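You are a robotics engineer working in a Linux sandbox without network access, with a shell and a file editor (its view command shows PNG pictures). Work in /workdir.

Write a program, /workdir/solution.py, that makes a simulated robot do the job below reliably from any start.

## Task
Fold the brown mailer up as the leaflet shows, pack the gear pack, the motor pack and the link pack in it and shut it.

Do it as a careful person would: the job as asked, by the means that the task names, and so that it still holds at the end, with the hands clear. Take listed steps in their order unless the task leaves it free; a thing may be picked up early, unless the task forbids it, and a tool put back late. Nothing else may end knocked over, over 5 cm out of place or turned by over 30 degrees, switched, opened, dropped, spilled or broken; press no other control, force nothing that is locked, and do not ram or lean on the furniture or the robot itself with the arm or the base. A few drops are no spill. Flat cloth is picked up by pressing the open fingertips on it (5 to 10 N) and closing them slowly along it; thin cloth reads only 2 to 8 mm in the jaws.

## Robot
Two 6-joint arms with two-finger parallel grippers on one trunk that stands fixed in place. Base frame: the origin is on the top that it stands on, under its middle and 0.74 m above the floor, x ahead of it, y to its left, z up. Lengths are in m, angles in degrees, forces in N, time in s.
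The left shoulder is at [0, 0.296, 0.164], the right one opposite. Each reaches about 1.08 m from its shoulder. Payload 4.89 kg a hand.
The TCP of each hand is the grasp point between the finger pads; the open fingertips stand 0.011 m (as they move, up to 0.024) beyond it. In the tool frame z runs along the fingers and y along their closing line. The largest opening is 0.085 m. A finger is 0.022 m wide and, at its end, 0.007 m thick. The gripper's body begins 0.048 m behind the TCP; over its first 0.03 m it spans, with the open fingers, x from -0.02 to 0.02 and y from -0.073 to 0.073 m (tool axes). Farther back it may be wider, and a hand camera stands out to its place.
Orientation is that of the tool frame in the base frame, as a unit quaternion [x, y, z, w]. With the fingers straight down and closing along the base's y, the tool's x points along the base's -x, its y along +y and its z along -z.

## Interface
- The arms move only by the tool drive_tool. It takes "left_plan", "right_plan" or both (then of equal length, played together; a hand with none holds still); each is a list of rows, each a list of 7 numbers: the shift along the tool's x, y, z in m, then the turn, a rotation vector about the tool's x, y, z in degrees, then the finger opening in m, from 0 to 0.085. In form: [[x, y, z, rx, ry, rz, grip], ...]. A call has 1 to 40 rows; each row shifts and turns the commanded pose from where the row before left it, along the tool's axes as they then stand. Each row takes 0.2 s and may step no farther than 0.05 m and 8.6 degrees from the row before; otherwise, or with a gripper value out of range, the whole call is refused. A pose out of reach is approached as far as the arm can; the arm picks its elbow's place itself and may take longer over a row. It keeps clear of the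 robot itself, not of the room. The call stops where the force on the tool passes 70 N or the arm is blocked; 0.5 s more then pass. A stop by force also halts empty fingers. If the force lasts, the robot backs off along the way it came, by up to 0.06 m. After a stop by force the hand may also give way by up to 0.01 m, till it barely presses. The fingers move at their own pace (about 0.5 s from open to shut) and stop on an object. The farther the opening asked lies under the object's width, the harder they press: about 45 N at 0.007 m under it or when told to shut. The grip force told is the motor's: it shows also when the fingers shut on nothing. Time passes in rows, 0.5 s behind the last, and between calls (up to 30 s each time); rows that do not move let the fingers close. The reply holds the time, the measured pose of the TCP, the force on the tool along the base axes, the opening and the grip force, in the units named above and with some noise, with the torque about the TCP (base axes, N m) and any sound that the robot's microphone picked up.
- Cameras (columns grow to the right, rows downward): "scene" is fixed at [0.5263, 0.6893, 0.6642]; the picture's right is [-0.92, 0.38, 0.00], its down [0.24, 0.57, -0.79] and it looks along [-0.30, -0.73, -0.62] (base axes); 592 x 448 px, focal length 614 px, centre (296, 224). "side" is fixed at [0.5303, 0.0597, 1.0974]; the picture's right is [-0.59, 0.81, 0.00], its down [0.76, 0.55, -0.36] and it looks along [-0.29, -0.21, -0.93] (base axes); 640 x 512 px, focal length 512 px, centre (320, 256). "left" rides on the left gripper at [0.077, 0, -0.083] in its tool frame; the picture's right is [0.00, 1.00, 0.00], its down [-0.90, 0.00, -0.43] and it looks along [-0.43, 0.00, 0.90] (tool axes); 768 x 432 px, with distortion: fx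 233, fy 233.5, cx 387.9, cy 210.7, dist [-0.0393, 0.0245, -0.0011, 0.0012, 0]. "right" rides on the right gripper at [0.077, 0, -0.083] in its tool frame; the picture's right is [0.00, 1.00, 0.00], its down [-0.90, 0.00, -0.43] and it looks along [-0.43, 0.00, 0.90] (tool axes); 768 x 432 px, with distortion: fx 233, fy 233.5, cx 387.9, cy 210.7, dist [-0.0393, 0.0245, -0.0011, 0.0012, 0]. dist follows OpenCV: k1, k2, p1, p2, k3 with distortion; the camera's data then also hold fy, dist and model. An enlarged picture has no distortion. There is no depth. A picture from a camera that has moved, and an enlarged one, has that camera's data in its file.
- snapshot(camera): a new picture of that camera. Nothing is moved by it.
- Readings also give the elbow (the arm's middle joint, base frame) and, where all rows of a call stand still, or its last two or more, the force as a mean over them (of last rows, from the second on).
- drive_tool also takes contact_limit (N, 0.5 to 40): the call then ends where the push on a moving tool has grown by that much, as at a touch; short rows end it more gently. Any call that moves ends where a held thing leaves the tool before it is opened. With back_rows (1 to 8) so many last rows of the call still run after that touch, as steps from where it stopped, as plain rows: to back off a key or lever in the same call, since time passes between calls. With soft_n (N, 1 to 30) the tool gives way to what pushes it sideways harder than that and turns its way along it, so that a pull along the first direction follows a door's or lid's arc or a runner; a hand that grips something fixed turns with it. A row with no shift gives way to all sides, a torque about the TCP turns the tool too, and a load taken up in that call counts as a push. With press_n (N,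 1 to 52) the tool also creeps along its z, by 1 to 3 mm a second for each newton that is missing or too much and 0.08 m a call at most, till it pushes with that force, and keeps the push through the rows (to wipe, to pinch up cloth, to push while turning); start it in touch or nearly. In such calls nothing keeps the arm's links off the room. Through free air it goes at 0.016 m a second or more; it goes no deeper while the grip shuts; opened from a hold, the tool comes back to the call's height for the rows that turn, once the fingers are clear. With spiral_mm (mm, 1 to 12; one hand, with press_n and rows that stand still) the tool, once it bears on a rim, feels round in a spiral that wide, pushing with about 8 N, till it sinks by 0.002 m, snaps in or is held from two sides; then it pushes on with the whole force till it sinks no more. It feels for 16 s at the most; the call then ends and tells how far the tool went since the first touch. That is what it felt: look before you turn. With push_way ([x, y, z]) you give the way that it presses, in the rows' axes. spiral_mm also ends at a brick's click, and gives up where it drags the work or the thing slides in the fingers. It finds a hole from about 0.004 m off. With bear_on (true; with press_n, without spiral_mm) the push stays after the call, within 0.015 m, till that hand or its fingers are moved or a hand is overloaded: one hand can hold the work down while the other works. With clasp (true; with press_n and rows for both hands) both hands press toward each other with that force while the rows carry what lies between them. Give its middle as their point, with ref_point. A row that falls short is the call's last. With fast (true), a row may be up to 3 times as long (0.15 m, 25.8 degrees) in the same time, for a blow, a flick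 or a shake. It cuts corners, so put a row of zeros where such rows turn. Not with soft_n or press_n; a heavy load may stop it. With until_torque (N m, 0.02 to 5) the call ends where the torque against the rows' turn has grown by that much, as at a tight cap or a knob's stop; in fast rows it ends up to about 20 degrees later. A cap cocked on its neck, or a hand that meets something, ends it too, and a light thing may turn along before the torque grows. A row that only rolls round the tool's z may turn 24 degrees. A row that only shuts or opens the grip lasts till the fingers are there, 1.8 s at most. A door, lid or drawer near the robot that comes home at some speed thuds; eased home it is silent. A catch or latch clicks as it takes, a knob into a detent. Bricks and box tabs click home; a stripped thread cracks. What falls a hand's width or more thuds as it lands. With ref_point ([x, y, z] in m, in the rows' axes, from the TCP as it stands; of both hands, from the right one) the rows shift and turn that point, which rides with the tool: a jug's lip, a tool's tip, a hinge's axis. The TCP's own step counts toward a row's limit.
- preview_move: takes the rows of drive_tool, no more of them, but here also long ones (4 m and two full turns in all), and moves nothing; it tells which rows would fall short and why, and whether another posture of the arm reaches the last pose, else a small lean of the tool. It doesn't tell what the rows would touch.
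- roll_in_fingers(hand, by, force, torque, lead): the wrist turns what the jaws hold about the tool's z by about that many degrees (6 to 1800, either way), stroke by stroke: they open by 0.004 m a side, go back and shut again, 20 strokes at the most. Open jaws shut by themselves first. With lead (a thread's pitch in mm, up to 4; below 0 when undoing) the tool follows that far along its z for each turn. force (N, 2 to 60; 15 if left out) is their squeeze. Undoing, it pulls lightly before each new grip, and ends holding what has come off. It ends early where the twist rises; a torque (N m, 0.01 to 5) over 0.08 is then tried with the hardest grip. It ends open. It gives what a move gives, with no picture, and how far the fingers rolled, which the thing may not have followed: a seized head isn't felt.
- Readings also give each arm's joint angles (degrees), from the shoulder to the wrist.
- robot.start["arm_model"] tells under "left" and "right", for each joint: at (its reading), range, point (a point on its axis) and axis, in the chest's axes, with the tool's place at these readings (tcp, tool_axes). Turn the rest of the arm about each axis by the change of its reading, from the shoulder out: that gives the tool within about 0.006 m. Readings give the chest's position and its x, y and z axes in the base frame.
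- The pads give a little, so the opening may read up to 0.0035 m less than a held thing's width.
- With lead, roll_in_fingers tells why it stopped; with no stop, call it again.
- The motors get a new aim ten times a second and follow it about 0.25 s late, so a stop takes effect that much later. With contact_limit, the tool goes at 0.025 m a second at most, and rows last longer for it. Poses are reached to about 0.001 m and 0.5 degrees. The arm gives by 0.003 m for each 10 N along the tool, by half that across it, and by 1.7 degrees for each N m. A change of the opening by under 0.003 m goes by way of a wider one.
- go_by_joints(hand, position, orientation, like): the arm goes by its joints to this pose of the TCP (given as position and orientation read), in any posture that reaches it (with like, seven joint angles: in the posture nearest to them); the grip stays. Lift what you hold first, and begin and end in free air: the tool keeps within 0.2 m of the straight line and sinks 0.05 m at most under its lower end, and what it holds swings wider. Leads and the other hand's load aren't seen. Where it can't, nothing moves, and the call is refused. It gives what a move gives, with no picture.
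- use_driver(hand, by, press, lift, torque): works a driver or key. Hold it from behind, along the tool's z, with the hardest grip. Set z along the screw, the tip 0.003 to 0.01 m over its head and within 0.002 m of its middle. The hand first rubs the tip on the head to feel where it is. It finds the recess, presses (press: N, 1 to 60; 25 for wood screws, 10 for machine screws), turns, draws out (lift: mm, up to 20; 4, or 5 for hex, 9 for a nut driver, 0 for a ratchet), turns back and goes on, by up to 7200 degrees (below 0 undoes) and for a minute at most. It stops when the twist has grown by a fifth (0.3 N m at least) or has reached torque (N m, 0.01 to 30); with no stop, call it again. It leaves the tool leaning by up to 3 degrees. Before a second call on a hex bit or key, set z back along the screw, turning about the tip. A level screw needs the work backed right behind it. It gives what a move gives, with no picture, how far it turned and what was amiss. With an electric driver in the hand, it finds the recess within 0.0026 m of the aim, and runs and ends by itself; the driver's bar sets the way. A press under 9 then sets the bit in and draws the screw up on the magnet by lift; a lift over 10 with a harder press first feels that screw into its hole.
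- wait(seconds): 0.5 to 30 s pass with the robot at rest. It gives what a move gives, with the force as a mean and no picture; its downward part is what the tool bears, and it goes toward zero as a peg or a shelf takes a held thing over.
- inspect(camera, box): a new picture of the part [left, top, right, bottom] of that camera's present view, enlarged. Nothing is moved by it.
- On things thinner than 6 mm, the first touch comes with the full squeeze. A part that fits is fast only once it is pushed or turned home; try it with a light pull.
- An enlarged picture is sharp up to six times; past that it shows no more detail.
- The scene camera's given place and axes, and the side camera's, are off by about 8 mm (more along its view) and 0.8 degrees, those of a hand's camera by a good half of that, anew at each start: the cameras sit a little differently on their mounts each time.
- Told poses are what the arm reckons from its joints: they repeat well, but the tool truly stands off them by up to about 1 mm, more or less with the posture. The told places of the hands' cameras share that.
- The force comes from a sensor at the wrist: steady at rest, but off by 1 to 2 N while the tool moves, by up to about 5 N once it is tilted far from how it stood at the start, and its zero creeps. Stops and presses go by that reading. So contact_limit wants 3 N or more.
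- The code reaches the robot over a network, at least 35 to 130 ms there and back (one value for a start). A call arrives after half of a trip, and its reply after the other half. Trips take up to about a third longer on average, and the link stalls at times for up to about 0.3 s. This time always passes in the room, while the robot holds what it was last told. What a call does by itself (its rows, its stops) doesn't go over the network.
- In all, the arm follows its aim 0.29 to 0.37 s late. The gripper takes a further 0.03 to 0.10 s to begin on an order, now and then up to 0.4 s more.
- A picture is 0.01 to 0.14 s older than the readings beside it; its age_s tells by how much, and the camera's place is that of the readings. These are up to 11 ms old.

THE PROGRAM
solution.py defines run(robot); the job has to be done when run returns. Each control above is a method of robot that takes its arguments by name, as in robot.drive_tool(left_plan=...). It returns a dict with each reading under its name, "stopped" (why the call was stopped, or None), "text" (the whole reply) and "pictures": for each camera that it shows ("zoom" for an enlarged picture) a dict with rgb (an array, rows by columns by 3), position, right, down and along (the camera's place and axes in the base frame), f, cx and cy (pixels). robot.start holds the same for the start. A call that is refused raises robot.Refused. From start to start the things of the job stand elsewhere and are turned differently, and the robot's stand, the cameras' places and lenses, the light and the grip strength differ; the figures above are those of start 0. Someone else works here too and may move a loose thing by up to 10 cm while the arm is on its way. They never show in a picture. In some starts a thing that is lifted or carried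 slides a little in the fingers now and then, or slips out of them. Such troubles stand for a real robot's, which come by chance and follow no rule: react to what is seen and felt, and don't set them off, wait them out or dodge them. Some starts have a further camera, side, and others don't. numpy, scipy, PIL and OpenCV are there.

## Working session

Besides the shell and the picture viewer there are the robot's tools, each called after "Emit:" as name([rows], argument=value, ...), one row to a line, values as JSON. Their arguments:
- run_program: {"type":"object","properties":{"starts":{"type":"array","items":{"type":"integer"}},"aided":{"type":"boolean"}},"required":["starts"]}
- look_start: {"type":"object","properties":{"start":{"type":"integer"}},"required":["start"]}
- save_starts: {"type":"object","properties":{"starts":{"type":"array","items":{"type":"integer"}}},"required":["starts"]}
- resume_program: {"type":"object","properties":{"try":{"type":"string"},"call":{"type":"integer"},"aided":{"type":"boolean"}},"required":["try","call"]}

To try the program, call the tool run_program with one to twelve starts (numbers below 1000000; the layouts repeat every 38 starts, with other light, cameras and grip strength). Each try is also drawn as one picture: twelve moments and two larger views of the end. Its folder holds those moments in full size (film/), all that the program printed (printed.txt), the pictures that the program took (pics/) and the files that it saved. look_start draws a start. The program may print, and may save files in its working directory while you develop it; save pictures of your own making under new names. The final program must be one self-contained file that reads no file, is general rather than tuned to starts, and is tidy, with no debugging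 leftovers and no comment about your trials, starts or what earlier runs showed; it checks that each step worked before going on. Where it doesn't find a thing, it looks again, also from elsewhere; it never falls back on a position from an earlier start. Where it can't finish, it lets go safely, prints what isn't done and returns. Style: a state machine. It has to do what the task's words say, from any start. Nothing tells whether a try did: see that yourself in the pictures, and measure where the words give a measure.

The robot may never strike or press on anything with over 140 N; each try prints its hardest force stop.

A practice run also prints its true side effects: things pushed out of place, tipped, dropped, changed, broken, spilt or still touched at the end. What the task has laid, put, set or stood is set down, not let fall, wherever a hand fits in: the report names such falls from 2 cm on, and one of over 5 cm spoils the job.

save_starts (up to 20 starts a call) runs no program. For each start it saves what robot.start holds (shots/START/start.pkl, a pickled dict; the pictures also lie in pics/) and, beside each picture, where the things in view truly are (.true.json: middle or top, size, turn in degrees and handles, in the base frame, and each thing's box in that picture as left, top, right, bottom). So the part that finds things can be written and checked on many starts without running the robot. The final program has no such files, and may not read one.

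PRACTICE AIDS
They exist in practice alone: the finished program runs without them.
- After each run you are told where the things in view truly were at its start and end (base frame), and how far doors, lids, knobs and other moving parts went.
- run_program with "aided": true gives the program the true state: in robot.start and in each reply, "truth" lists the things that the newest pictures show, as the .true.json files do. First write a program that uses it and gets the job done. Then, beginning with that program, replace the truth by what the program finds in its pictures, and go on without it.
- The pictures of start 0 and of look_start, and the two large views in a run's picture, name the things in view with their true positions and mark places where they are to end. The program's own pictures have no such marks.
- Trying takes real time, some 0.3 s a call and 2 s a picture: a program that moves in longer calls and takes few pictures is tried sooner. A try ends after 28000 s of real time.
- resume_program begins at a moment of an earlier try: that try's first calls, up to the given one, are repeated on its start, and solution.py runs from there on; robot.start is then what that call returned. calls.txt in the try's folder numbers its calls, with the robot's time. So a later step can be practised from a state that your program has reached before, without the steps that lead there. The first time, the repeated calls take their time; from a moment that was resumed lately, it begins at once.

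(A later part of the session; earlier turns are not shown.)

Emit:
run_program(starts=[327,328,329,330,331,334,338,340,304,305,306,308])

```text
start 327: the program ran to its end; ended at 629 s after 326 calls; force stops 0; side effects: none; picture: runs/048_start327/film.png
truly, at the start (base frame, m): brown mailer middle [0.318, -0.01, 0.002], turned 109.0 degrees; gear pack middle [0.264, -0.379, 0.008], turned -116.0 degrees; brown mailer inside top [0.314, -0.012, 0.003], turned 109.0 degrees; motor pack middle [0.406, 0.272, 0.009], turned 96.0 degrees; link pack middle [0.228, 0.337, 0.008], turned 18.0 degrees; brown mailer left front ear middle [0.458, -0.105, 0.002], turned to -0.0 degrees (shut 90.0, open 0.0); brown mailer left inner wall middle [0.39, -0.222, 0.002], turned to 0.0 degrees (shut 90.0, open 0.0); brown mailer left wall top middle [0.378, -0.185, 0.002], turned to 0.0 degrees (shut 90.0, open 0.0); brown mailer left outer wall middle [0.365, -0.147, 0.002], turned to 0.0 degrees (shut 90.0, open 0.0); brown mailer right front ear middle [0.37, 0.15, 0.002], turned to -0.0 degrees (shut 90.0, open 0.0); brown mailer front wall middle [0.415, 0.023, 0.002], turned to 0.0 degrees (shut 90.0, open 0.0); brown mailer left back ear middle [0.265, -0.171, 0.002], turned to 0.0 degrees (shut 90.0, open 0.0)
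truly, at the end (base frame, m): brown mailer middle [0.33, 0.006, 0.002], turned -90.0 degrees; gear pack middle [0.336, -0.048, 0.011], turned -179.0 degrees; brown mailer inside top [0.334, 0.006, 0.003], turned -90.0 degrees; motor pack middle [0.333, 0.007, 0.012], turned -180.0 degrees; link pack middle [0.332, 0.062, 0.011], turned 0.0 degrees; brown mailer left wall top middle [0.33, 0.111, 0.074], turned to 91.1 degrees (shut 90.0, open 0.0); brown mailer right wall top middle [0.331, -0.099, 0.075], turned to 89.0 degrees (shut 90.0, open 0.0); brown mailer left lid wing middle [0.33, 0.102, 0.046], turned to 91.2 degrees (shut 90.0, open 0.0); brown mailer left front ear middle [0.293, 0.111, 0.037], turned to 89.6 degrees (shut 90.0, open 0.0); brown mailer left outer wall middle [0.33, 0.114, 0.038], turned to 89.6 degrees (shut 90.0, open 0.0); brown mailer right lid wing middle [0.331, -0.09, 0.046], turned to 92.2 degrees (shut 90.0, open 0.0); brown mailer left inner wall middle [0.33, 0.107, 0.038], turned to 88.3 degrees (shut 90.0, open 0.0); brown mailer right front ear middle [0.294, -0.099, 0.037], turned to 89.6 degrees (shut 90.0, open 0.0); brown mailer right outer wall middle [0.331, -0.103, 0.038], turned to 89.6 degrees (shut 90.0, open 0.0); brown mailer right inner wall middle [0.331, -0.096, 0.039], turned to 90.5 degrees (shut 90.0, open 0.0); brown mailer left back ear middle [0.366, 0.111, 0.036], turned to 89.6 degrees (shut 90.0, open 0.0)
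truly, parts that move: brown mailer left front ear turns from 90 (shut) to 0 (open) degrees: -0 at the start, -77 to 150.2 on the way, 89.6 at the end; brown mailer left inner wall turns from 90 (shut) to 0 (open) degrees: 0 at the start, -0.1 to 110.2 on the way, 88.3 at the end; brown mailer left wall top turns from 90 (shut) to 0 (open) degrees: 0 at the start, 0 to 92.2 on the way, 91.1 at the end; brown mailer left outer wall turns from 90 (shut) to 0 (open) degrees: 0 at the start, -0.1 to 90.4 on the way, 89.6 at the end; brown mailer right front ear turns from 90 (shut) to 0 (open) degrees: -0 at the start, -77 to 150.8 on the way, 89.6 at the end; brown mailer front wall turns from 90 (shut) to 0 (open) degrees: 0 at the start, 0 to 161 on the way, 89.5 at the end; brown mailer left back ear turns from 90 (shut) to 0 (open) degrees: 0 at the start, -77.5 to 147.7 on the way, 89.6 at the end; brown mailer right wall top turns from 90 (shut) to 0 (open) degrees: 0 at the start, 0 to 89.6 on the way, 89 at the end
The mailer is folded, packed and shut.

start 328: the program ran to its end; ended at 634 s after 323 calls; force stops 0; side effects: none; picture: runs/048_start328/film.png
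truly, at the start (base frame, m): brown mailer middle [0.301, -0.043, 0.002], turned 84.0 degrees; gear pack middle [0.341, -0.376, 0.008], turned -134.0 degrees; brown mailer inside top [0.297, -0.043, 0.003], turned 84.0 degrees; motor pack middle [0.361, 0.336, 0.009], turned 80.0 degrees; link pack middle [0.056, 0.197, 0.008], turned 122.0 degrees; brown mailer left front ear middle [0.387, -0.189, 0.002], turned to -0.0 degrees (shut 90.0, open 0.0); brown mailer front wall middle [0.403, -0.055, 0.002], turned to 0.0 degrees (shut 90.0, open 0.0); brown mailer left inner wall middle [0.276, -0.266, 0.002], turned to 0.0 degrees (shut 90.0, open 0.0); brown mailer left wall top middle [0.28, -0.227, 0.002], turned to 0.0 degrees (shut 90.0, open 0.0); brown mailer left outer wall middle [0.285, -0.188, 0.002], turned to 0.0 degrees (shut 90.0, open 0.0); brown mailer right front ear middle [0.417, 0.08, 0.002], turned to -0.0 degrees (shut 90.0, open 0.0)
truly, at the end (base frame, m): brown mailer middle [0.329, -0.002, 0.002], turned -87.0 degrees; gear pack middle [0.335, -0.057, 0.011], turned 4.0 degrees; brown mailer inside top [0.333, -0.002, 0.003], turned -87.0 degrees; motor pack middle [0.337, -0.002, 0.012], turned -177.0 degrees; link pack middle [0.333, 0.055, 0.011], turned -178.0 degrees; brown mailer left wall top middle [0.324, 0.103, 0.074], turned to 92.3 degrees (shut 90.0, open 0.0); brown mailer right wall top middle [0.334, -0.107, 0.075], turned to 86.4 degrees (shut 90.0, open 0.0); brown mailer left lid wing middle [0.326, 0.094, 0.047], turned to 92.2 degrees (shut 90.0, open 0.0); brown mailer right lid wing middle [0.335, -0.098, 0.046], turned to 91.9 degrees (shut 90.0, open 0.0); brown mailer left outer wall middle [0.324, 0.106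, 0.038], turned to 89.6 degrees (shut 90.0, open 0.0); brown mailer right front ear middle [0.298, -0.109, 0.036], turned to 89.6 degrees (shut 90.0, open 0.0); brown mailer right outer wall middle [0.334, -0.111, 0.038], turned to 89.6 degrees (shut 90.0, open 0.0); brown mailer left front ear middle [0.288, 0.101, 0.036], turned to 89.6 degrees (shut 90.0, open 0.0); brown mailer left inner wall middle [0.324, 0.099, 0.038], turned to 87.1 degrees (shut 90.0, open 0.0); brown mailer right inner wall middle [0.334, -0.104, 0.039], turned to 93.0 degrees (shut 90.0, open 0.0); brown mailer left back ear middle [0.361, 0.104, 0.037], turned to 89.6 degrees (shut 90.0, open 0.0)
truly, parts that move: brown mailer left front ear turns from 90 (shut) to 0 (open) degrees: -0 at the start, -75.2 to 150 on the way, 89.6 at the end; brown mailer front wall turns from 90 (shut) to 0 (open) degrees: 0 at the start, 0 to 160.5 on the way, 90.7 at the end; brown mailer left inner wall turns from 90 (shut) to 0 (open) degrees: 0 at the start, -0.5 to 109.3 on the way, 87.1 at the end; brown mailer left wall top turns from 90 (shut) to 0 (open) degrees: 0 at the start, 0 to 92.8 on the way, 92.3 at the end; brown mailer left outer wall turns from 90 (shut) to 0 (open) degrees: 0 at the start, -0.1 to 90.3 on the way, 89.6 at the end; brown mailer right front ear turns from 90 (shut) to 0 (open) degrees: -0 at the start, -75.2 to 149.1 on the way, 89.6 at the end; brown mailer right inner wall turns from 90 (shut) to 0 (open) degrees: 0 at the start, 0 to 120.9 on the way, 93 at the end; brown mailer right wall top turns from 90 (shut) to 0 (open) degrees: 0 at the start, 0 to 87.3 on the way, 86.4 at the end
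The mailer is folded, packed and shut.

start 329: the program ran to its end; ended at 629 s after 311 calls; force stops 0; side effects: none; picture: runs/048_start329/film.png
truly, at the start (base frame, m): brown mailer middle [0.343, -0.021, 0.002], turned 108.0 degrees; gear pack middle [0.205, -0.382, 0.008], turned -91.0 degrees; brown mailer inside top [0.339, -0.023, 0.003], turned 108.0 degrees; motor pack middle [0.341, 0.294, 0.009], turned 34.0 degrees; link pack middle [0.084, 0.172, 0.008], turned 151.0 degrees; brown mailer left front ear middle [0.481, -0.119, 0.002], turned to -0.0 degrees (shut 90.0, open 0.0); brown mailer left inner wall middle [0.411, -0.235, 0.002], turned to 0.0 degrees (shut 90.0, open 0.0); brown mailer left wall top middle [0.399, -0.197, 0.002], turned to 0.0 degrees (shut 90.0, open 0.0); brown mailer left outer wall middle [0.387, -0.159, 0.002], turned to 0.0 degrees (shut 90.0, open 0.0); brown mailer right front ear middle [0.399, 0.138, 0.002], turned to -0.0 degrees (shut 90.0, open 0.0); brown mailer front wall middle [0.441, 0.01, 0.002], turned to 0.0 degrees (shut 90.0, open 0.0); brown mailer right inner wall middle [0.274, 0.192, 0.002], turned to 0.0 degrees (shut 90.0, open 0.0); brown mailer right wall top middle [0.286, 0.155, 0.002], turned to 0.0 degrees (shut 90.0, open 0.0); brown mailer right outer wall middle [0.299, 0.117, 0.002], turned to -0.0 degrees (shut 90.0, open 0.0); brown mailer left back ear middle [0.287, -0.181, 0.002], turned to 0.0 degrees (shut 90.0, open 0.0); brown mailer back wall middle [0.245, -0.053, 0.002], turned to -0.0 degrees (shut 90.0, open 0.0)
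truly, at the end (base frame, m): brown mailer middle [0.328, 0.003, 0.002], turned -86.0 degrees; gear pack middle [0.335, -0.05, 0.011], turned -176.0 degrees; brown mailer inside top [0.332, 0.003, 0.003], turned -86.0 degrees; motor pack middle [0.331, 0.003, 0.012], turned -176.0 degrees; link pack middle [0.328, 0.059, 0.011], turned -177.0 degrees; brown mailer left wall top middle [0.321, 0.108, 0.074], turned to 93.6 degrees (shut 90.0, open 0.0); brown mailer right wall top middle [0.335, -0.102, 0.075], turned to 90.9 degrees (shut 90.0, open 0.0); brown mailer left lid wing middle [0.323, 0.099, 0.046], turned to 91.2 degrees (shut 90.0, open 0.0); brown mailer left outer wall middle [0.32, 0.111, 0.038], turned to 89.6 degrees (shut 90.0, open 0.0); brown mailer right front ear middle [0.3, -0.104, 0.036], turned to 89.6 degrees (shut 90.0, open 0.0); brown mailer right lid wing middle [0.337, -0.093, 0.046], turned to 91.6 degrees (shut 90.0, open 0.0); brown mailer left front ear middle [0.285, 0.105, 0.036], turned to 89.6 degrees (shut 90.0, open 0.0); brown mailer left inner wall middle [0.321, 0.104, 0.038], turned to 85.9 degrees (shut 90.0, open 0.0); brown mailer right outer wall middle [0.336, -0.105, 0.038], turned to 89.6 degrees (shut 90.0, open 0.0); brown mailer right inner wall middle [0.335, -0.098, 0.038], turned to 88.5 degrees (shut 90.0, open 0.0); brown mailer left back ear middle [0.357, 0.11, 0.037], turned to 89.6 degrees (shut 90.0, open 0.0)
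truly, parts that move: brown mailer left front ear turns from 90 (shut) to 0 (open) degrees: -0 at the start, -76.6 to 150.3 on the way, 89.6 at the end; brown mailer left inner wall turns from 90 (shut) to 0 (open) degrees: 0 at the start, -0.6 to 110 on the way, 85.9 at the end; brown mailer left wall top turns from 90 (shut) to 0 (open) degrees: 0 at the start, 0 to 95.1 on the way, 93.6 at the end; brown mailer left outer wall turns from 90 (shut) to 0 (open) degrees: 0 at the start, -0.1 to 90.3 on the way, 89.6 at the end; brown mailer right front ear turns from 90 (shut) to 0 (open) degrees: -0 at the start, -76.6 to 149 on the way, 89.6 at the end; brown mailer front wall turns from 90 (shut) to 0 (open) degrees: 0 at the start, 0 to 160.9 on the way, 90.9 at the end; brown mailer right inner wall turns from 90 (shut) to 0 (open) degrees: 0 at the start, -0.7 to 119.8 on the way, 88.5 at the end; brown mailer right wall top turns from 90 (shut) to 0 (open) degrees: 0 at the start, 0 to 92.1 on the way, 90.9 at the end
The mailer is folded, packed and shut.

start 330: the program ran to its end; ended at 589 s after 314 calls; force stops 0; side effects: none; picture: runs/048_start330/film.png
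truly, at the start (base frame, m): brown mailer middle [0.299, 0.046, 0.002], turned 81.0 degrees; gear pack middle [0.272, -0.313, 0.008], turned -145.0 degrees; brown mailer inside top [0.295, 0.047, 0.003], turned 81.0 degrees; motor pack middle [0.241, 0.388, 0.009], turned 155.0 degrees; link pack middle [0.021, 0.273, 0.008], turned 134.0 degrees; brown mailer left front ear middle [0.378, -0.103, 0.002], turned to -0.0 degrees (shut 90.0, open 0.0); brown mailer front wall middle [0.4, 0.03, 0.002], turned to 0.0 degrees (shut 90.0, open 0.0); brown mailer left outer wall middle [0.276, -0.097, 0.002], turned to 0.0 degrees (shut 90.0, open 0.0); brown mailer left wall top middle [0.27, -0.136, 0.002], turned to 0.0 degrees (shut 90.0, open 0.0); brown mailer right front ear middle [0.42, 0.164, 0.002], turned to -0.0 degrees (shut 90.0, open 0.0); brown mailer left inner wall middle [0.264, -0.175, 0.002], turned to 0.0 degrees (shut 90.0, open 0.0); brown mailer right outer wall middle [0.321, 0.19, 0.002], turned to -0.0 degrees (shut 90.0, open 0.0); brown mailer left back ear middle [0.178, -0.071, 0.002], turned to 0.0 degrees (shut 90.0, open 0.0)
truly, at the end (base frame, m): brown mailer middle [0.326, 0.002, 0.002], turned -88.0 degrees; gear pack middle [0.33, -0.051, 0.011], turned 1.0 degrees; brown mailer inside top [0.33, 0.002, 0.003], turned -88.0 degrees; motor pack middle [0.327, 0.004, 0.012], turned -179.0 degrees; link pack middle [0.327, 0.058, 0.011], turned -178.0 degrees; brown mailer left wall top middle [0.322, 0.107, 0.075], turned to 90.8 degrees (shut 90.0, open 0.0); brown mailer right wall top middle [0.329, -0.103, 0.075], turned to 85.8 degrees (shut 90.0, open 0.0); brown mailer left lid wing middle [0.324, 0.098, 0.046],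 turned to 92.3 degrees (shut 90.0, open 0.0); brown mailer right lid wing middle [0.331, -0.093, 0.046], turned to 92.4 degrees (shut 90.0, open 0.0); brown mailer left outer wall middle [0.322, 0.111, 0.038], turned to 89.6 degrees (shut 90.0, open 0.0); brown mailer right front ear middle [0.293, -0.104, 0.036], turned to 89.6 degrees (shut 90.0, open 0.0); brown mailer right outer wall middle [0.329, -0.106, 0.038], turned to 89.6 degrees (shut 90.0, open 0.0); brown mailer left front ear middle [0.286, 0.106, 0.036], turned to 89.6 degrees (shut 90.0, open 0.0); brown mailer left inner wall middle [0.322, 0.104, 0.038], turned to 88.7 degrees (shut 90.0, open 0.0); brown mailer right inner wall middle [0.329, -0.099, 0.039], turned to 93.6 degrees (shut 90.0, open 0.0); brown mailer left back ear middle [0.359, 0.109, 0.037], turned to 89.6 degrees (shut 90.0, open 0.0)
truly, parts that move: brown mailer left front ear turns from 90 (shut) to 0 (open) degrees: -0 at the start, -75.5 to 149.5 on the way, 89.6 at the end; brown mailer front wall turns from 90 (shut) to 0 (open) degrees: 0 at the start, 0 to 160.6 on the way, 90.6 at the end; brown mailer left outer wall turns from 90 (shut) to 0 (open) degrees: 0 at the start, -0.1 to 90.4 on the way, 89.6 at the end; brown mailer left wall top turns from 90 (shut) to 0 (open) degrees: 0 at the start, 0 to 91.9 on the way, 90.8 at the end; brown mailer right front ear turns from 90 (shut) to 0 (open) degrees: -0 at the start, -75.5 to 149.5 on the way, 89.6 at the end; brown mailer left inner wall turns from 90 (shut) to 0 (open) degrees: 0 at the start, -0.2 to 111 on the way, 88.7 at the end; brown mailer right outer wall turns from 90 (shut) to 0 (open) degrees: -0 at the start, -0.1 to 90.4 on the way, 89.6 at the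 end; brown mailer left back ear turns from 90 (shut) to 0 (open) degrees: 0 at the start, -76.8 to 148 on the way, 89.6 at the end
The mailer is folded, packed and shut.

start 331: the program ran to its end; ended at 586 s after 308 calls; force stops 0; side effects: none; picture: runs/048_start331/film.png
truly, at the start (base frame, m): brown mailer middle [0.251, -0.093, 0.002], turned 69.0 degrees; gear pack middle [0.249, -0.419, 0.008], turned -17.0 degrees; brown mailer inside top [0.247, -0.092, 0.003], turned 69.0 degrees; motor pack middle [0.028, 0.227, 0.009], turned -170.0 degrees; link pack middle [0.3, 0.387, 0.008], turned 139.0 degrees; brown mailer front wall middle [0.347, -0.129, 0.002], turned to 0.0 degrees (shut 90.0, open 0.0); brown mailer left front ear middle [0.299, -0.255, 0.002], turned to -0.0 degrees (shut 90.0, open 0.0); brown mailer right inner wall middle [0.33, 0.117, 0.002], turned to 0.0 degrees (shut 90.0, open 0.0); brown mailer right front ear middle [0.394, -0.002, 0.002], turned to -0.0 degrees (shut 90.0, open 0.0); brown mailer right wall top middle [0.316, 0.08, 0.002], turned to 0.0 degrees (shut 90.0, open 0.0); brown mailer right outer wall middle [0.302, 0.043, 0.002], turned to -0.0 degrees (shut 90.0, open 0.0); brown mailer left outer wall middle [0.2, -0.229, 0.002], turned to 0.0 degrees (shut 90.0, open 0.0); brown mailer left wall top middle [0.186, -0.266, 0.002], turned to 0.0 degrees (shut 90.0, open 0.0); brown mailer left inner wall middle [0.172, -0.303, 0.002], turned to 0.0 degrees (shut 90.0, open 0.0)
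truly, at the end (base frame, m): brown mailer middle [0.324, 0.004, 0.002], turned -89.0 degrees; gear pack middle [0.328, -0.049, 0.011], turned 1.0 degrees; brown mailer inside top [0.328, 0.004, 0.003], turned -89.0 degrees; motor pack middle [0.324, 0.006, 0.012], turned 1.0 degrees; link pack middle [0.323, 0.062, 0.011], turned -180.0 degrees; brown mailer left wall top middle [0.321, 0.109, 0.074], turned to 91.7 degrees (shut 90.0, open 0.0); brown mailer right wall top middle [0.326, -0.101, 0.075], turned to 87.3 degrees (shut 90.0, open 0.0); brown mailer left lid wing middle [0.322, 0.1, 0.046], turned to 92.2 degrees (shut 90.0, open 0.0); brown mailer right lid wing middle [0.327, -0.091, 0.046], turned to 93.2 degrees (shut 90.0, open 0.0); brown mailer left outer wall middle [0.321, 0.113, 0.038], turned to 89.6 degrees (shut 90.0, open 0.0); brown mailer left front ear middle [0.284, 0.108, 0.037], turned to 89.6 degrees (shut 90.0, open 0.0); brown mailer right front ear middle [0.29, -0.102, 0.037], turned to 89.6 degrees (shut 90.0, open 0.0); brown mailer right outer wall middle [0.326, -0.104, 0.038], turned to 89.6 degrees (shut 90.0, open 0.0); brown mailer left inner wall middle [0.321, 0.106, 0.038], turned to 87.7 degrees (shut 90.0, open 0.0); brown mailer right inner wall middle [0.326, -0.097, 0.039], turned to 92.1 degrees (shut 90.0, open 0.0); brown mailer left back ear middle [0.357, 0.11, 0.036], turned to 89.6 degrees (shut 90.0, open 0.0)
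truly, parts that move: brown mailer front wall turns from 90 (shut) to 0 (open) degrees: 0 at the start, 0 to 161.3 on the way, 89.6 at the end; brown mailer left front ear turns from 90 (shut) to 0 (open) degrees: -0 at the start, -77.7 to 150.6 on the way, 89.6 at the end; brown mailer right inner wall turns from 90 (shut) to 0 (open) degrees: 0 at the start, -0.2 to 120.4 on the way, 92.1 at the end; brown mailer right front ear turns from 90 (shut) to 0 (open) degrees: -0 at the start, -77.7 to 149.4 on the way, 89.6 at the end; brown mailer right wall top turns from 90 (shut) to 0 (open) degrees: 0 at the start, 0 to 88.6 on the way, 87.3 at the end; brown mailer right outer wall turns from 90 (shut) to 0 (open) degrees: -0 at the start, -0.1 to 90.4 on the way, 89.6 at the end; brown mailer left outer wall turns from 90 (shut) to 0 (open) degrees: 0 at the start, -0.1 to 90.3 on the way, 89.6 at the end; brown mailer left wall top turns from 90 (shut) to 0 (open) degrees: 0 at the start, 0 to 92.9 on the way, 91.7 at the end
The mailer is folded, packed and shut.

start 334: the program ran to its end; ended at 612 s after 315 calls; force stops 0; side effects: none; picture: runs/048_start334/film.png
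truly, at the start (base frame, m): brown mailer middle [0.266, -0.066, 0.002], turned 121.0 degrees; gear pack middle [0.263, -0.538, 0.008], turned -10.0 degrees; brown mailer inside top [0.263, -0.068, 0.003], turned 121.0 degrees; motor pack middle [0.35, 0.184, 0.009], turned -96.0 degrees; link pack middle [0.318, 0.287, 0.008], turned -90.0 degrees; brown mailer left inner wall middle [0.38, -0.259, 0.002], turned to 0.0 degrees (shut 90.0, open 0.0); brown mailer left front ear middle [0.423, -0.131, 0.002], turned to -0.0 degrees (shut 90.0, open 0.0); brown mailer left wall top middle [0.36, -0.225, 0.002], turned to 0.0 degrees (shut 90.0, open 0.0); brown mailer left outer wall middle [0.34, -0.191, 0.002], turned to 0.0 degrees (shut 90.0, open 0.0); brown mailer front wall middle [0.355, -0.014, 0.002], turned to 0.0 degrees (shut 90.0, open 0.0); brown mailer right front ear middle [0.285, 0.102, 0.002], turned to -0.0 degrees (shut 90.0, open 0.0); brown mailer left back ear middle [0.248, -0.234, 0.002], turned to 0.0 degrees (shut 90.0, open 0.0); brown mailer right outer wall middle [0.193, 0.059, 0.002], turned to -0.0 degrees (shut 90.0, open 0.0); brown mailer right wall top middle [0.172, 0.093, 0.002], turned to 0.0 degrees (shut 90.0, open 0.0)
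truly, at the end (base frame, m): brown mailer middle [0.329, -0.004, 0.002], turned -88.0 degrees; gear pack middle [0.332, -0.059, 0.011], turned 2.0 degrees; brown mailer inside top [0.333, -0.004, 0.003], turned -88.0 degrees; motor pack middle [0.331, -0.004, 0.012], turned 2.0 degrees; link pack middle [0.326, 0.052, 0.011], turned 2.0 degrees; brown mailer right wall top middle [0.333, -0.11, 0.075], turned to 88.9 degrees (shut 90.0, open 0.0); brown mailer left wall top middle [0.325, 0.101, 0.074], turned to 92.7 degrees (shut 90.0, open 0.0); brown mailer right lid wing middle [0.335, -0.102, 0.046], turned to 89.4 degrees (shut 90.0, open 0.0); brown mailer left lid wing middle [0.326, 0.091, 0.046], turned to 93.0 degrees (shut 90.0, open 0.0); brown mailer right front ear middle [0.297, -0.111, 0.037], turned to 89.6 degrees (shut 90.0, open 0.0); brown mailer right outer wall middle [0.334, -0.113, 0.038], turned to 89.6 degrees (shut 90.0, open 0.0); brown mailer left outer wall middle [0.324, 0.104, 0.038], turned to 89.6 degrees (shut 90.0, open 0.0); brown mailer right inner wall middle [0.333, -0.106, 0.039], turned to 90.6 degrees (shut 90.0, open 0.0); brown mailer left front ear middle [0.288, 0.099, 0.037], turned to 89.6 degrees (shut 90.0, open 0.0); brown mailer left inner wall middle [0.325, 0.097, 0.038], turned to 86.7 degrees (shut 90.0, open 0.0); brown mailer left back ear middle [0.361, 0.102, 0.037], turned to 89.6 degrees (shut 90.0, open 0.0)
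truly, parts that move: brown mailer left inner wall turns from 90 (shut) to 0 (open) degrees: 0 at the start, -0.4 to 109.5 on the way, 86.7 at the end; brown mailer left front ear turns from 90 (shut) to 0 (open) degrees: -0 at the start, -76.9 to 150.7 on the way, 89.6 at the end; brown mailer left wall top turns from 90 (shut) to 0 (open) degrees: 0 at the start, 0 to 93.1 on the way, 92.7 at the end; brown mailer left outer wall turns from 90 (shut) to 0 (open) degrees: 0 at the start, -0.1 to 90.3 on the way, 89.6 at the end; brown mailer front wall turns from 90 (shut) to 0 (open) degrees: 0 at the start, 0 to 161 on the way, 90.4 at the end; brown mailer right front ear turns from 90 (shut) to 0 (open) degrees: -0 at the start, -76.9 to 149.4 on the way, 89.6 at the end; brown mailer left back ear turns from 90 (shut) to 0 (open) degrees: 0 at the start, -78 to 148.6 on the way, 89.6 at the end; brown mailer right outer wall turns from 90 (shut) to 0 (open) degrees: -0 at the start, -0.1 to 90.4 on the way, 89.6 at the end
The mailer is folded, packed and shut.

start 338: the program ran to its end; ended at 606 s after 319 calls; force stops 0; side effects: none; picture: runs/048_start338/film.png
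truly, at the start (base frame, m): brown mailer middle [0.26, -0.001, 0.002], turned 99.0 degrees; gear pack middle [0.228, -0.367, 0.008], turned 108.0 degrees; brown mailer inside top [0.256, -0.002, 0.003], turned 99.0 degrees; motor pack middle [0.28, 0.397, 0.009], turned -139.0 degrees; link pack middle [0.035, 0.277, 0.008], turned -103.0 degrees; brown mailer left front ear middle [0.382, -0.118, 0.002], turned to -0.0 degrees (shut 90.0, open 0.0); brown mailer front wall middle [0.361, 0.016, 0.002], turned to 0.0 degrees (shut 90.0, open 0.0); brown mailer left wall top middle [0.289, -0.183, 0.002], turned to 0.0 degrees (shut 90.0, open 0.0); brown mailer left outer wall middle [0.283, -0.144, 0.002], turned to 0.0 degrees (shut 90.0, open 0.0); brown mailer left inner wall middle [0.296, -0.222, 0.002], turned to 0.0 degrees (shut 90.0, open 0.0); brown mailer right front ear middle [0.338, 0.149, 0.002], turned to -0.0 degrees (shut 90.0, open 0.0); brown mailer left back ear middle [0.181, -0.151, 0.002], turned to 0.0 degrees (shut 90.0, open 0.0)
truly, at the end (base frame, m): brown mailer middle [0.321, -0.001, 0.002], turned -87.0 degrees; gear pack middle [0.326, -0.053, 0.011], turned -177.0 degrees; brown mailer inside top [0.325, 0.0, 0.003], turned -87.0 degrees; motor pack middle [0.325, 0.001, 0.012], turned -177.0 degrees; brown mailer left wall top middle [0.316, 0.104, 0.074], turned to 91.7 degrees (shut 90.0, open 0.0); brown mailer right wall top middle [0.327, -0.106, 0.075], turned to 89.7 degrees (shut 90.0, open 0.0); brown mailer left lid wing middle [0.318, 0.095, 0.046], turned to 92.7 degrees (shut 90.0, open 0.0); brown mailer right lid wing middle [0.328, -0.097, 0.046], turned to 90.8 degrees (shut 90.0, open 0.0); brown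 mailer left outer wall middle [0.316, 0.108, 0.038], turned to 89.6 degrees (shut 90.0, open 0.0); brown mailer right front ear middle [0.291, -0.107, 0.036], turned to 89.6 degrees (shut 90.0, open 0.0); brown mailer right outer wall middle [0.327, -0.109, 0.038], turned to 89.6 degrees (shut 90.0, open 0.0); brown mailer left front ear middle [0.28, 0.102, 0.036], turned to 89.6 degrees (shut 90.0, open 0.0); brown mailer left inner wall middle [0.316, 0.101, 0.038], turned to 87.7 degrees (shut 90.0, open 0.0); brown mailer right inner wall middle [0.327, -0.102, 0.039], turned to 89.7 degrees (shut 90.0, open 0.0); brown mailer left back ear middle [0.352, 0.106, 0.037], turned to 89.6 degrees (shut 90.0, open 0.0); brown mailer right back ear middle [0.364, -0.104, 0.037], turned to 89.6 degrees (shut 90.0, open 0.0)
truly, parts that move: brown mailer left front ear turns from 90 (shut) to 0 (open) degrees: -0 at the start, -76.7 to 151.4 on the way, 89.6 at the end; brown mailer front wall turns from 90 (shut) to 0 (open) degrees: 0 at the start, 0 to 160.9 on the way, 90.8 at the end; brown mailer left wall top turns from 90 (shut) to 0 (open) degrees: 0 at the start, 0 to 93.7 on the way, 91.7 at the end; brown mailer left outer wall turns from 90 (shut) to 0 (open) degrees: 0 at the start, -0.1 to 90.3 on the way, 89.6 at the end; brown mailer left inner wall turns from 90 (shut) to 0 (open) degrees: 0 at the start, -0.4 to 110 on the way, 87.7 at the end; brown mailer right front ear turns from 90 (shut) to 0 (open) degrees: -0 at the start, -76.7 to 151.1 on the way, 89.6 at the end; brown mailer left back ear turns from 90 (shut) to 0 (open) degrees: 0 at the start, -77.8 to 145.5 on the way, 89.6 at the end; brown mailer right wall top turns from 90 (shut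) to 0 (open) degrees: 0 at the start, 0 to 90.7 on the way, 89.7 at the end
Trouble with packing the link pack: stopped in row 16 (left hand): the held thing left the tool; the commanded pose is now the measured one
The mailer is folded, packed and shut.

start 340: the program ran to its end; ended at 636 s after 317 calls; force stops 0; side effects: none; picture: runs/048_start340/film.png
truly, at the start (base frame, m): brown mailer middle [0.246, -0.018, 0.002], turned 71.0 degrees; gear pack middle [0.31, -0.463, 0.008], turned -106.0 degrees; brown mailer inside top [0.242, -0.017, 0.003], turned 71.0 degrees; motor pack middle [0.27, 0.331, 0.009], turned 170.0 degrees; link pack middle [0.16, 0.327, 0.008], turned 170.0 degrees; brown mailer front wall middle [0.343, -0.053, 0.002], turned to 0.0 degrees (shut 90.0, open 0.0); brown mailer left front ear middle [0.297, -0.18, 0.002], turned to -0.0 degrees (shut 90.0, open 0.0); brown mailer right front ear middle [0.387, 0.075, 0.002], turned to -0.0 degrees (shut 90.0, open 0.0); brown mailer right inner wall middle [0.32, 0.193, 0.002], turned to 0.0 degrees (shut 90.0, open 0.0); brown mailer left outer wall middle [0.197, -0.155, 0.002], turned to 0.0 degrees (shut 90.0, open 0.0); brown mailer left wall top middle [0.184, -0.193, 0.002], turned to 0.0 degrees (shut 90.0, open 0.0); brown mailer right wall top middle [0.307, 0.156, 0.002], turned to 0.0 degrees (shut 90.0, open 0.0)
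truly, at the end (base frame, m): brown mailer middle [0.325, 0.003, 0.002], turned -89.0 degrees; gear pack middle [0.331, -0.05, 0.011], turned -178.0 degrees; brown mailer inside top [0.329, 0.003, 0.003], turned -89.0 degrees; motor pack middle [0.329, 0.004, 0.012], turned -178.0 degrees; link pack middle [0.327, 0.06, 0.011], turned -179.0 degrees; brown mailer left wall top middle [0.323, 0.108, 0.074], turned to 91.8 degrees (shut 90.0, open 0.0); brown mailer right wall top middle [0.327, -0.103, 0.075], turned to 87.5 degrees (shut 90.0, open 0.0); brown mailer left lid wing middle [0.324, 0.099, 0.047], turned to 91.4 degrees (shut 90.0, open 0.0); brown mailer right lid wing middle [0.328, -0.093, 0.047], turned to 92.7 degrees (shut 90.0, open 0.0); brown mailer right front ear middle [0.291, -0.103, 0.036], turned to 89.6 degrees (shut 90.0, open 0.0); brown mailer left outer wall middle [0.323, 0.111, 0.038], turned to 89.6 degrees (shut 90.0, open 0.0); brown mailer right outer wall middle [0.327, -0.106, 0.038], turned to 89.6 degrees (shut 90.0, open 0.0); brown mailer left front ear middle [0.287, 0.107, 0.036], turned to 89.6 degrees (shut 90.0, open 0.0); brown mailer right inner wall middle [0.327, -0.099, 0.039], turned to 91.9 degrees (shut 90.0, open 0.0); brown mailer left inner wall middle [0.323, 0.104, 0.038], turned to 87.6 degrees (shut 90.0, open 0.0); brown mailer left back ear middle [0.359, 0.108, 0.037], turned to 89.6 degrees (shut 90.0, open 0.0)
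truly, parts that move: brown mailer front wall turns from 90 (shut) to 0 (open) degrees: 0 at the start, 0 to 161 on the way, 90.6 at the end; brown mailer left front ear turns from 90 (shut) to 0 (open) degrees: -0 at the start, -76.8 to 149.4 on the way, 89.6 at the end; brown mailer right front ear turns from 90 (shut) to 0 (open) degrees: -0 at the start, -76.8 to 150.5 on the way, 89.6 at the end; brown mailer right inner wall turns from 90 (shut) to 0 (open) degrees: 0 at the start, -0.3 to 120.2 on the way, 91.9 at the end; brown mailer left outer wall turns from 90 (shut) to 0 (open) degrees: 0 at the start, -0.1 to 90.4 on the way, 89.6 at the end; brown mailer left wall top turns from 90 (shut) to 0 (open) degrees: 0 at the start, 0 to 92.6 on the way, 91.8 at the end; brown mailer right wall top turns from 90 (shut) to 0 (open) degrees: 0 at the start, 0 to 88.6 on the way, 87.5 at the end; brown mailer right outer wall turns from 90 (shut) to 0 (open) degrees: -0 at the start, -0.1 to 90.4 on the way, 89.6 at the end
The mailer is folded, packed and shut.

start 304: the program ran to its end; ended at 736 s after 354 calls; force stops 0; side effects: none; picture: runs/048_start304/film.png
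truly, at the start (base frame, m): brown mailer middle [0.245, -0.135, 0.002], turned 128.0 degrees; gear pack middle [0.276, -0.502, 0.008], turned 122.0 degrees; brown mailer inside top [0.242, -0.137, 0.003], turned 128.0 degrees; motor pack middle [0.227, 0.138, 0.009], turned -25.0 degrees; link pack middle [0.197, 0.305, 0.008], turned 176.0 degrees; brown mailer left inner wall middle [0.382, -0.312, 0.002], turned to 0.0 degrees (shut 90.0, open 0.0); brown mailer left wall top middle [0.358, -0.281, 0.002], turned to 0.0 degrees (shut 90.0, open 0.0); brown mailer left outer wall middle [0.334, -0.249, 0.002], turned to 0.0 degrees (shut 90.0, open 0.0); brown mailer left front ear middle [0.408, -0.179, 0.002], turned to -0.0 degrees (shut 90.0, open 0.0); brown mailer left back ear middle [0.247, -0.304, 0.002], turned to 0.0 degrees (shut 90.0, open 0.0); brown mailer front wall middle [0.326, -0.072, 0.002], turned to 0.0 degrees (shut 90.0, open 0.0); brown mailer right front ear middle [0.242, 0.034, 0.002], turned to -0.0 degrees (shut 90.0, open 0.0)
truly, at the end (base frame, m): brown mailer middle [0.326, -0.008, 0.002], turned -87.0 degrees; gear pack middle [0.334, -0.062, 0.011], turned -177.0 degrees; brown mailer inside top [0.33, -0.008, 0.003], turned -87.0 degrees; motor pack middle [0.331, -0.006, 0.012], turned 3.0 degrees; link pack middle [0.328, 0.049, 0.011], turned -178.0 degrees; brown mailer right wall top middle [0.331, -0.113, 0.075], turned to 86.5 degrees (shut 90.0, open 0.0); brown mailer left wall top middle [0.32, 0.097, 0.074], turned to 91.4 degrees (shut 90.0, open 0.0); brown mailer right lid wing middle [0.333, -0.104, 0.046], turned to 90.8 degrees (shut 90.0, open 0.0); brown mailer right front ear middle [0.296,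 -0.115, 0.036], turned to 89.6 degrees (shut 90.0, open 0.0); brown mailer left lid wing middle [0.323, 0.087, 0.046], turned to 93.4 degrees (shut 90.0, open 0.0); brown mailer right outer wall middle [0.332, -0.116, 0.038], turned to 89.6 degrees (shut 90.0, open 0.0); brown mailer left outer wall middle [0.32, 0.1, 0.038], turned to 89.6 degrees (shut 90.0, open 0.0); brown mailer right inner wall middle [0.331, -0.109, 0.039], turned to 92.9 degrees (shut 90.0, open 0.0); brown mailer left front ear middle [0.285, 0.095, 0.036], turned to 89.6 degrees (shut 90.0, open 0.0); brown mailer left inner wall middle [0.321, 0.093, 0.038], turned to 88.0 degrees (shut 90.0, open 0.0); brown mailer left back ear middle [0.357, 0.099, 0.037], turned to 89.6 degrees (shut 90.0, open 0.0)
truly, parts that move: brown mailer left inner wall turns from 90 (shut) to 0 (open) degrees: 0 at the start, -0.1 to 109.1 on the way, 88 at the end; brown mailer left wall top turns from 90 (shut) to 0 (open) degrees: 0 at the start, 0 to 91.9 on the way, 91.4 at the end; brown mailer left outer wall turns from 90 (shut) to 0 (open) degrees: 0 at the start, -0.1 to 90.3 on the way, 89.6 at the end; brown mailer left front ear turns from 90 (shut) to 0 (open) degrees: -0 at the start, -76.8 to 151.2 on the way, 89.6 at the end; brown mailer left back ear turns from 90 (shut) to 0 (open) degrees: 0 at the start, -77.7 to 147.9 on the way, 89.6 at the end; brown mailer front wall turns from 90 (shut) to 0 (open) degrees: 0 at the start, 0 to 161 on the way, 90.7 at the end; brown mailer right front ear turns from 90 (shut) to 0 (open) degrees: -0 at the start, -76.8 to 149.7 on the way, 89.6 at the end; brown mailer back wall turns from 90 (shut) to 0 (open) degrees: -0 at the start, -0 to 161.3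 on the way, 89.7 at the end
Trouble with raising the right side wall: the holding hand does not bear on the card
The mailer is folded, packed and shut.

start 305: the program ran to its end; ended at 649 s after 323 calls; force stops 0; side effects: none; picture: runs/048_start305/film.png
truly, at the start (base frame, m): brown mailer middle [0.306, -0.048, 0.002], turned 79.0 degrees; gear pack middle [0.344, -0.431, 0.008], turned -16.0 degrees; brown mailer inside top [0.302, -0.047, 0.003], turned 79.0 degrees; motor pack middle [0.181, 0.238, 0.009], turned 149.0 degrees; link pack middle [0.2, 0.352, 0.008], turned 171.0 degrees; brown mailer left front ear middle [0.379, -0.2, 0.002], turned to -0.0 degrees (shut 90.0, open 0.0); brown mailer front wall middle [0.406, -0.068, 0.002], turned to 0.0 degrees (shut 90.0, open 0.0); brown mailer right inner wall middle [0.35, 0.172, 0.002], turned to 0.0 degrees (shut 90.0, open 0.0)
truly, at the end (base frame, m): brown mailer middle [0.322, -0.003, 0.002], turned -89.0 degrees; gear pack middle [0.327, -0.058, 0.011], turned 1.0 degrees; brown mailer inside top [0.326, -0.003, 0.003], turned -89.0 degrees; motor pack middle [0.326, -0.001, 0.012], turned -179.0 degrees; link pack middle [0.325, 0.054, 0.011], turned -179.0 degrees; brown mailer right wall top middle [0.324, -0.108, 0.075], turned to 88.4 degrees (shut 90.0, open 0.0); brown mailer left wall top middle [0.32, 0.102, 0.074], turned to 91.5 degrees (shut 90.0, open 0.0); brown mailer right lid wing middle [0.325, -0.1, 0.047], turned to 90.8 degrees (shut 90.0, open 0.0); brown mailer left lid wing middle [0.322, 0.093, 0.047], turned to 92.7 degrees (shut 90.0, open 0.0); brown mailer right outer wall middle [0.324, -0.112, 0.038], turned to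 89.6 degrees (shut 90.0, open 0.0); brown mailer right front ear middle [0.288, -0.109, 0.036], turned to 89.6 degrees (shut 90.0, open 0.0); brown mailer left outer wall middle [0.32, 0.105, 0.038], turned to 89.6 degrees (shut 90.0, open 0.0); brown mailer right inner wall middle [0.324, -0.105, 0.039], turned to 91.1 degrees (shut 90.0, open 0.0); brown mailer left front ear middle [0.284, 0.101, 0.036], turned to 89.6 degrees (shut 90.0, open 0.0); brown mailer left inner wall middle [0.32, 0.098, 0.038], turned to 87.9 degrees (shut 90.0, open 0.0); brown mailer right back ear middle [0.36, -0.108, 0.037], turned to 89.6 degrees (shut 90.0, open 0.0)
truly, parts that move: brown mailer left front ear turns from 90 (shut) to 0 (open) degrees: -0 at the start, -76.3 to 150.6 on the way, 89.6 at the end; brown mailer front wall turns from 90 (shut) to 0 (open) degrees: 0 at the start, 0 to 160.8 on the way, 90.8 at the end; brown mailer right inner wall turns from 90 (shut) to 0 (open) degrees: 0 at the start, -0.3 to 120.4 on the way, 91.1 at the end; brown mailer right wall top turns from 90 (shut) to 0 (open) degrees: 0 at the start, 0 to 89.6 on the way, 88.4 at the end; brown mailer left outer wall turns from 90 (shut) to 0 (open) degrees: 0 at the start, -0.1 to 90.4 on the way, 89.6 at the end; brown mailer left wall top turns from 90 (shut) to 0 (open) degrees: 0 at the start, 0 to 92.7 on the way, 91.5 at the end; brown mailer right front ear turns from 90 (shut) to 0 (open) degrees: -0 at the start, -76.3 to 148.7 on the way, 89.6 at the end; brown mailer right outer wall turns from 90 (shut) to 0 (open) degrees: -0 at the start, -0.1 to 90.4 on the way, 89.6 at the end
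The mailer is folded, packed and shut.

start 306: the program ran to its end; ended at 630 s after 314 calls; force stops 0; side effects: none; picture: runs/048_start306/film.png
truly, at the start (base frame, m): brown mailer middle [0.269, -0.121, 0.002], turned 62.0 degrees; gear pack middle [0.325, -0.42, 0.008], turned 124.0 degrees; brown mailer inside top [0.265, -0.119, 0.003], turned 62.0 degrees; motor pack middle [0.302, 0.248, 0.009], turned -108.0 degrees; link pack middle [0.061, 0.281, 0.008], turned 122.0 degrees; brown mailer right inner wall middle [0.376, 0.076, 0.002], turned to 0.0 degrees (shut 90.0, open 0.0); brown mailer right wall top middle [0.357, 0.042, 0.002], turned to 0.0 degrees (shut 90.0, open 0.0); brown mailer right front ear middle [0.423, -0.05, 0.002], turned to -0.0 degrees (shut 90.0, open 0.0); brown mailer right outer wall middle [0.338, 0.007, 0.002], turned to -0.0 degrees (shut 90.0, open 0.0); brown mailer left front ear middle [0.294, -0.288, 0.002], turned to -0.0 degrees (shut 90.0, open 0.0); brown mailer right back ear middle [0.244, 0.047, 0.002], turned to 0.0 degrees (shut 90.0, open 0.0)
truly, at the end (base frame, m): brown mailer middle [0.327, 0.0, 0.002], turned -89.0 degrees; gear pack middle [0.329, -0.052, 0.011], turned -180.0 degrees; brown mailer inside top [0.331, 0.0, 0.003], turned -89.0 degrees; motor pack middle [0.327, 0.0, 0.012], turned 1.0 degrees; link pack middle [0.329, 0.057, 0.011], turned -180.0 degrees; brown mailer right wall top middle [0.328, -0.106, 0.075], turned to 87.4 degrees (shut 90.0, open 0.0); brown mailer left wall top middle [0.326, 0.105, 0.074], turned to 91.7 degrees (shut 90.0, open 0.0); brown mailer right lid wing middle [0.33, -0.097, 0.047], turned to 90.8 degrees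 (shut 90.0, open 0.0); brown mailer left lid wing middle [0.328, 0.096, 0.047], turned to 92.2 degrees (shut 90.0, open 0.0); brown mailer left outer wall middle [0.326, 0.108, 0.038], turned to 89.6 degrees (shut 90.0, open 0.0); brown mailer right outer wall middle [0.328, -0.109, 0.038], turned to 89.6 degrees (shut 90.0, open 0.0); brown mailer right front ear middle [0.292, -0.106, 0.036], turned to 89.6 degrees (shut 90.0, open 0.0); brown mailer left front ear middle [0.29, 0.104, 0.036], turned to 89.6 degrees (shut 90.0, open 0.0); brown mailer right inner wall middle [0.328, -0.102, 0.039], turned to 92.0 degrees (shut 90.0, open 0.0); brown mailer left inner wall middle [0.326, 0.101, 0.038], turned to 87.7 degrees (shut 90.0, open 0.0); brown mailer left back ear middle [0.363, 0.105, 0.037], turned to 89.6 degrees (shut 90.0, open 0.0)
truly, parts that move: brown mailer right inner wall turns from 90 (shut) to 0 (open) degrees: 0 at the start, -0.8 to 119.5 on the way, 92 at the end; brown mailer right wall top turns from 90 (shut) to 0 (open) degrees: 0 at the start, 0 to 88.6 on the way, 87.4 at the end; brown mailer right front ear turns from 90 (shut) to 0 (open) degrees: -0 at the start, -76 to 149.9 on the way, 89.6 at the end; brown mailer right outer wall turns from 90 (shut) to 0 (open) degrees: -0 at the start, -0.1 to 90.3 on the way, 89.6 at the end; brown mailer left front ear turns from 90 (shut) to 0 (open) degrees: -0 at the start, -76 to 149.7 on the way, 89.6 at the end; brown mailer right back ear turns from 90 (shut) to 0 (open) degrees: 0 at the start, -77.9 to 149.6 on the way, 89.6 at the end; brown mailer front wall turns from 90 (shut) to 0 (open) degrees: 0 at the start, 0 to 160.7 on the way, 90.9 at the end; brown mailer left outer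 wall turns from 90 (shut) to 0 (open) degrees: 0 at the start, -0.1 to 90.4 on the way, 89.6 at the end
The mailer is folded, packed and shut.

start 308: the program ran to its end; ended at 605 s after 314 calls; force stops 0; side effects: none; picture: runs/048_start308/film.png
truly, at the start (base frame, m): brown mailer middle [0.347, -0.073, 0.002], turned 79.0 degrees; gear pack middle [0.334, -0.423, 0.008], turned 169.0 degrees; brown mailer inside top [0.343, -0.073, 0.003], turned 79.0 degrees; motor pack middle [0.355, 0.314, 0.009], turned -117.0 degrees; link pack middle [0.084, 0.157, 0.008], turned -122.0 degrees; brown mailer right front ear middle [0.473, 0.04, 0.002], turned to -0.0 degrees (shut 90.0, open 0.0); brown mailer right inner wall middle [0.39, 0.147, 0.002], turned to 0.0 degrees (shut 90.0, open 0.0); brown mailer right wall top middle [0.382, 0.108, 0.002], turned to 0.0 degrees (shut 90.0, open 0.0); brown mailer right outer wall middle [0.375, 0.069, 0.002], turned to -0.0 degrees (shut 90.0, open 0.0); brown mailer left front ear middle [0.422, -0.225, 0.002], turned to -0.0 degrees (shut 90.0, open 0.0); brown mailer front wall middle [0.448, -0.093, 0.002], turned to 0.0 degrees (shut 90.0, open 0.0); brown mailer right back ear middle [0.273, 0.078, 0.002], turned to 0.0 degrees (shut 90.0, open 0.0); brown mailer left wall top middle [0.312, -0.255, 0.002], turned to 0.0 degrees (shut 90.0, open 0.0); brown mailer left inner wall middle [0.305, -0.294, 0.002], turned to 0.0 degrees (shut 90.0, open 0.0); brown mailer left outer wall middle [0.32, -0.216, 0.002], turned to 0.0 degrees (shut 90.0, open 0.0)
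truly, at the end (base frame, m): brown mailer middle [0.325, 0.002, 0.002], turned -89.0 degrees; gear pack middle [0.329, -0.053, 0.011], turned -179.0 degrees; brown mailer inside top [0.329, 0.002, 0.003], turned -89.0 degrees; motor pack middle [0.329, 0.0, 0.012], turned 1.0 degrees; link pack middle [0.331, 0.06, 0.011], turned 1.0 degrees; brown mailer left wall top middle [0.324, 0.107, 0.074], turned to 91.2 degrees (shut 90.0, open 0.0); brown mailer right wall top middle [0.326, -0.104, 0.075], turned to 89.0 degrees (shut 90.0, open 0.0); brown mailer left lid wing middle [0.327, 0.098, 0.046], turned to 92.1 degrees (shut 90.0, open 0.0); brown mailer right lid wing middle [0.329, -0.095, 0.046], turned to 91.6 degrees (shut 90.0, open 0.0); brown mailer left outer wall middle [0.324, 0.11, 0.038], turned to 89.6 degrees (shut 90.0, open 0.0); brown mailer left front ear middle [0.289, 0.106, 0.036], turned to 89.6 degrees (shut 90.0, open 0.0); brown mailer right outer wall middle [0.326, -0.107, 0.038], turned to 89.6 degrees (shut 90.0, open 0.0); brown mailer right front ear middle [0.29, -0.104, 0.036], turned to 89.6 degrees (shut 90.0, open 0.0); brown mailer left inner wall middle [0.324, 0.103, 0.038], turned to 88.2 degrees (shut 90.0, open 0.0); brown mailer right inner wall middle [0.326, -0.1, 0.039], turned to 90.4 degrees (shut 90.0, open 0.0); brown mailer left back ear middle [0.361, 0.107, 0.037], turned to 89.6 degrees (shut 90.0, open 0.0)
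truly, parts that move: brown mailer right front ear turns from 90 (shut) to 0 (open) degrees: -0 at the start, -74.5 to 149.8 on the way, 89.6 at the end; brown mailer right inner wall turns from 90 (shut) to 0 (open) degrees: 0 at the start, -0.9 to 120.5 on the way, 90.4 at the end; brown mailer right wall top turns from 90 (shut) to 0 (open) degrees: 0 at the start, 0 to 90.1 on the way, 89 at the end; brown mailer right outer wall turns from 90 (shut) to 0 (open) degrees: -0 at the start, -0.1 to 90.7 on the way, 89.6 at the end; brown mailer left front ear turns from 90 (shut) to 0 (open) degrees: -0 at the start, -74.5 to 150.5 on the way, 89.6 at the end; brown mailer front wall turns from 90 (shut) to 0 (open) degrees: 0 at the start, 0 to 160.3 on the way, 90.9 at the end; brown mailer right back ear turns from 90 (shut) to 0 (open) degrees: 0 at the start, -78 to 148.3 on the way, 89.6 at the end; brown mailer left wall top turns from 90 (shut) to 0 (open) degrees: 0 at the start, 0 to 92.5 on the way, 91.2 at the end
The mailer is folded, packed and shut.
```

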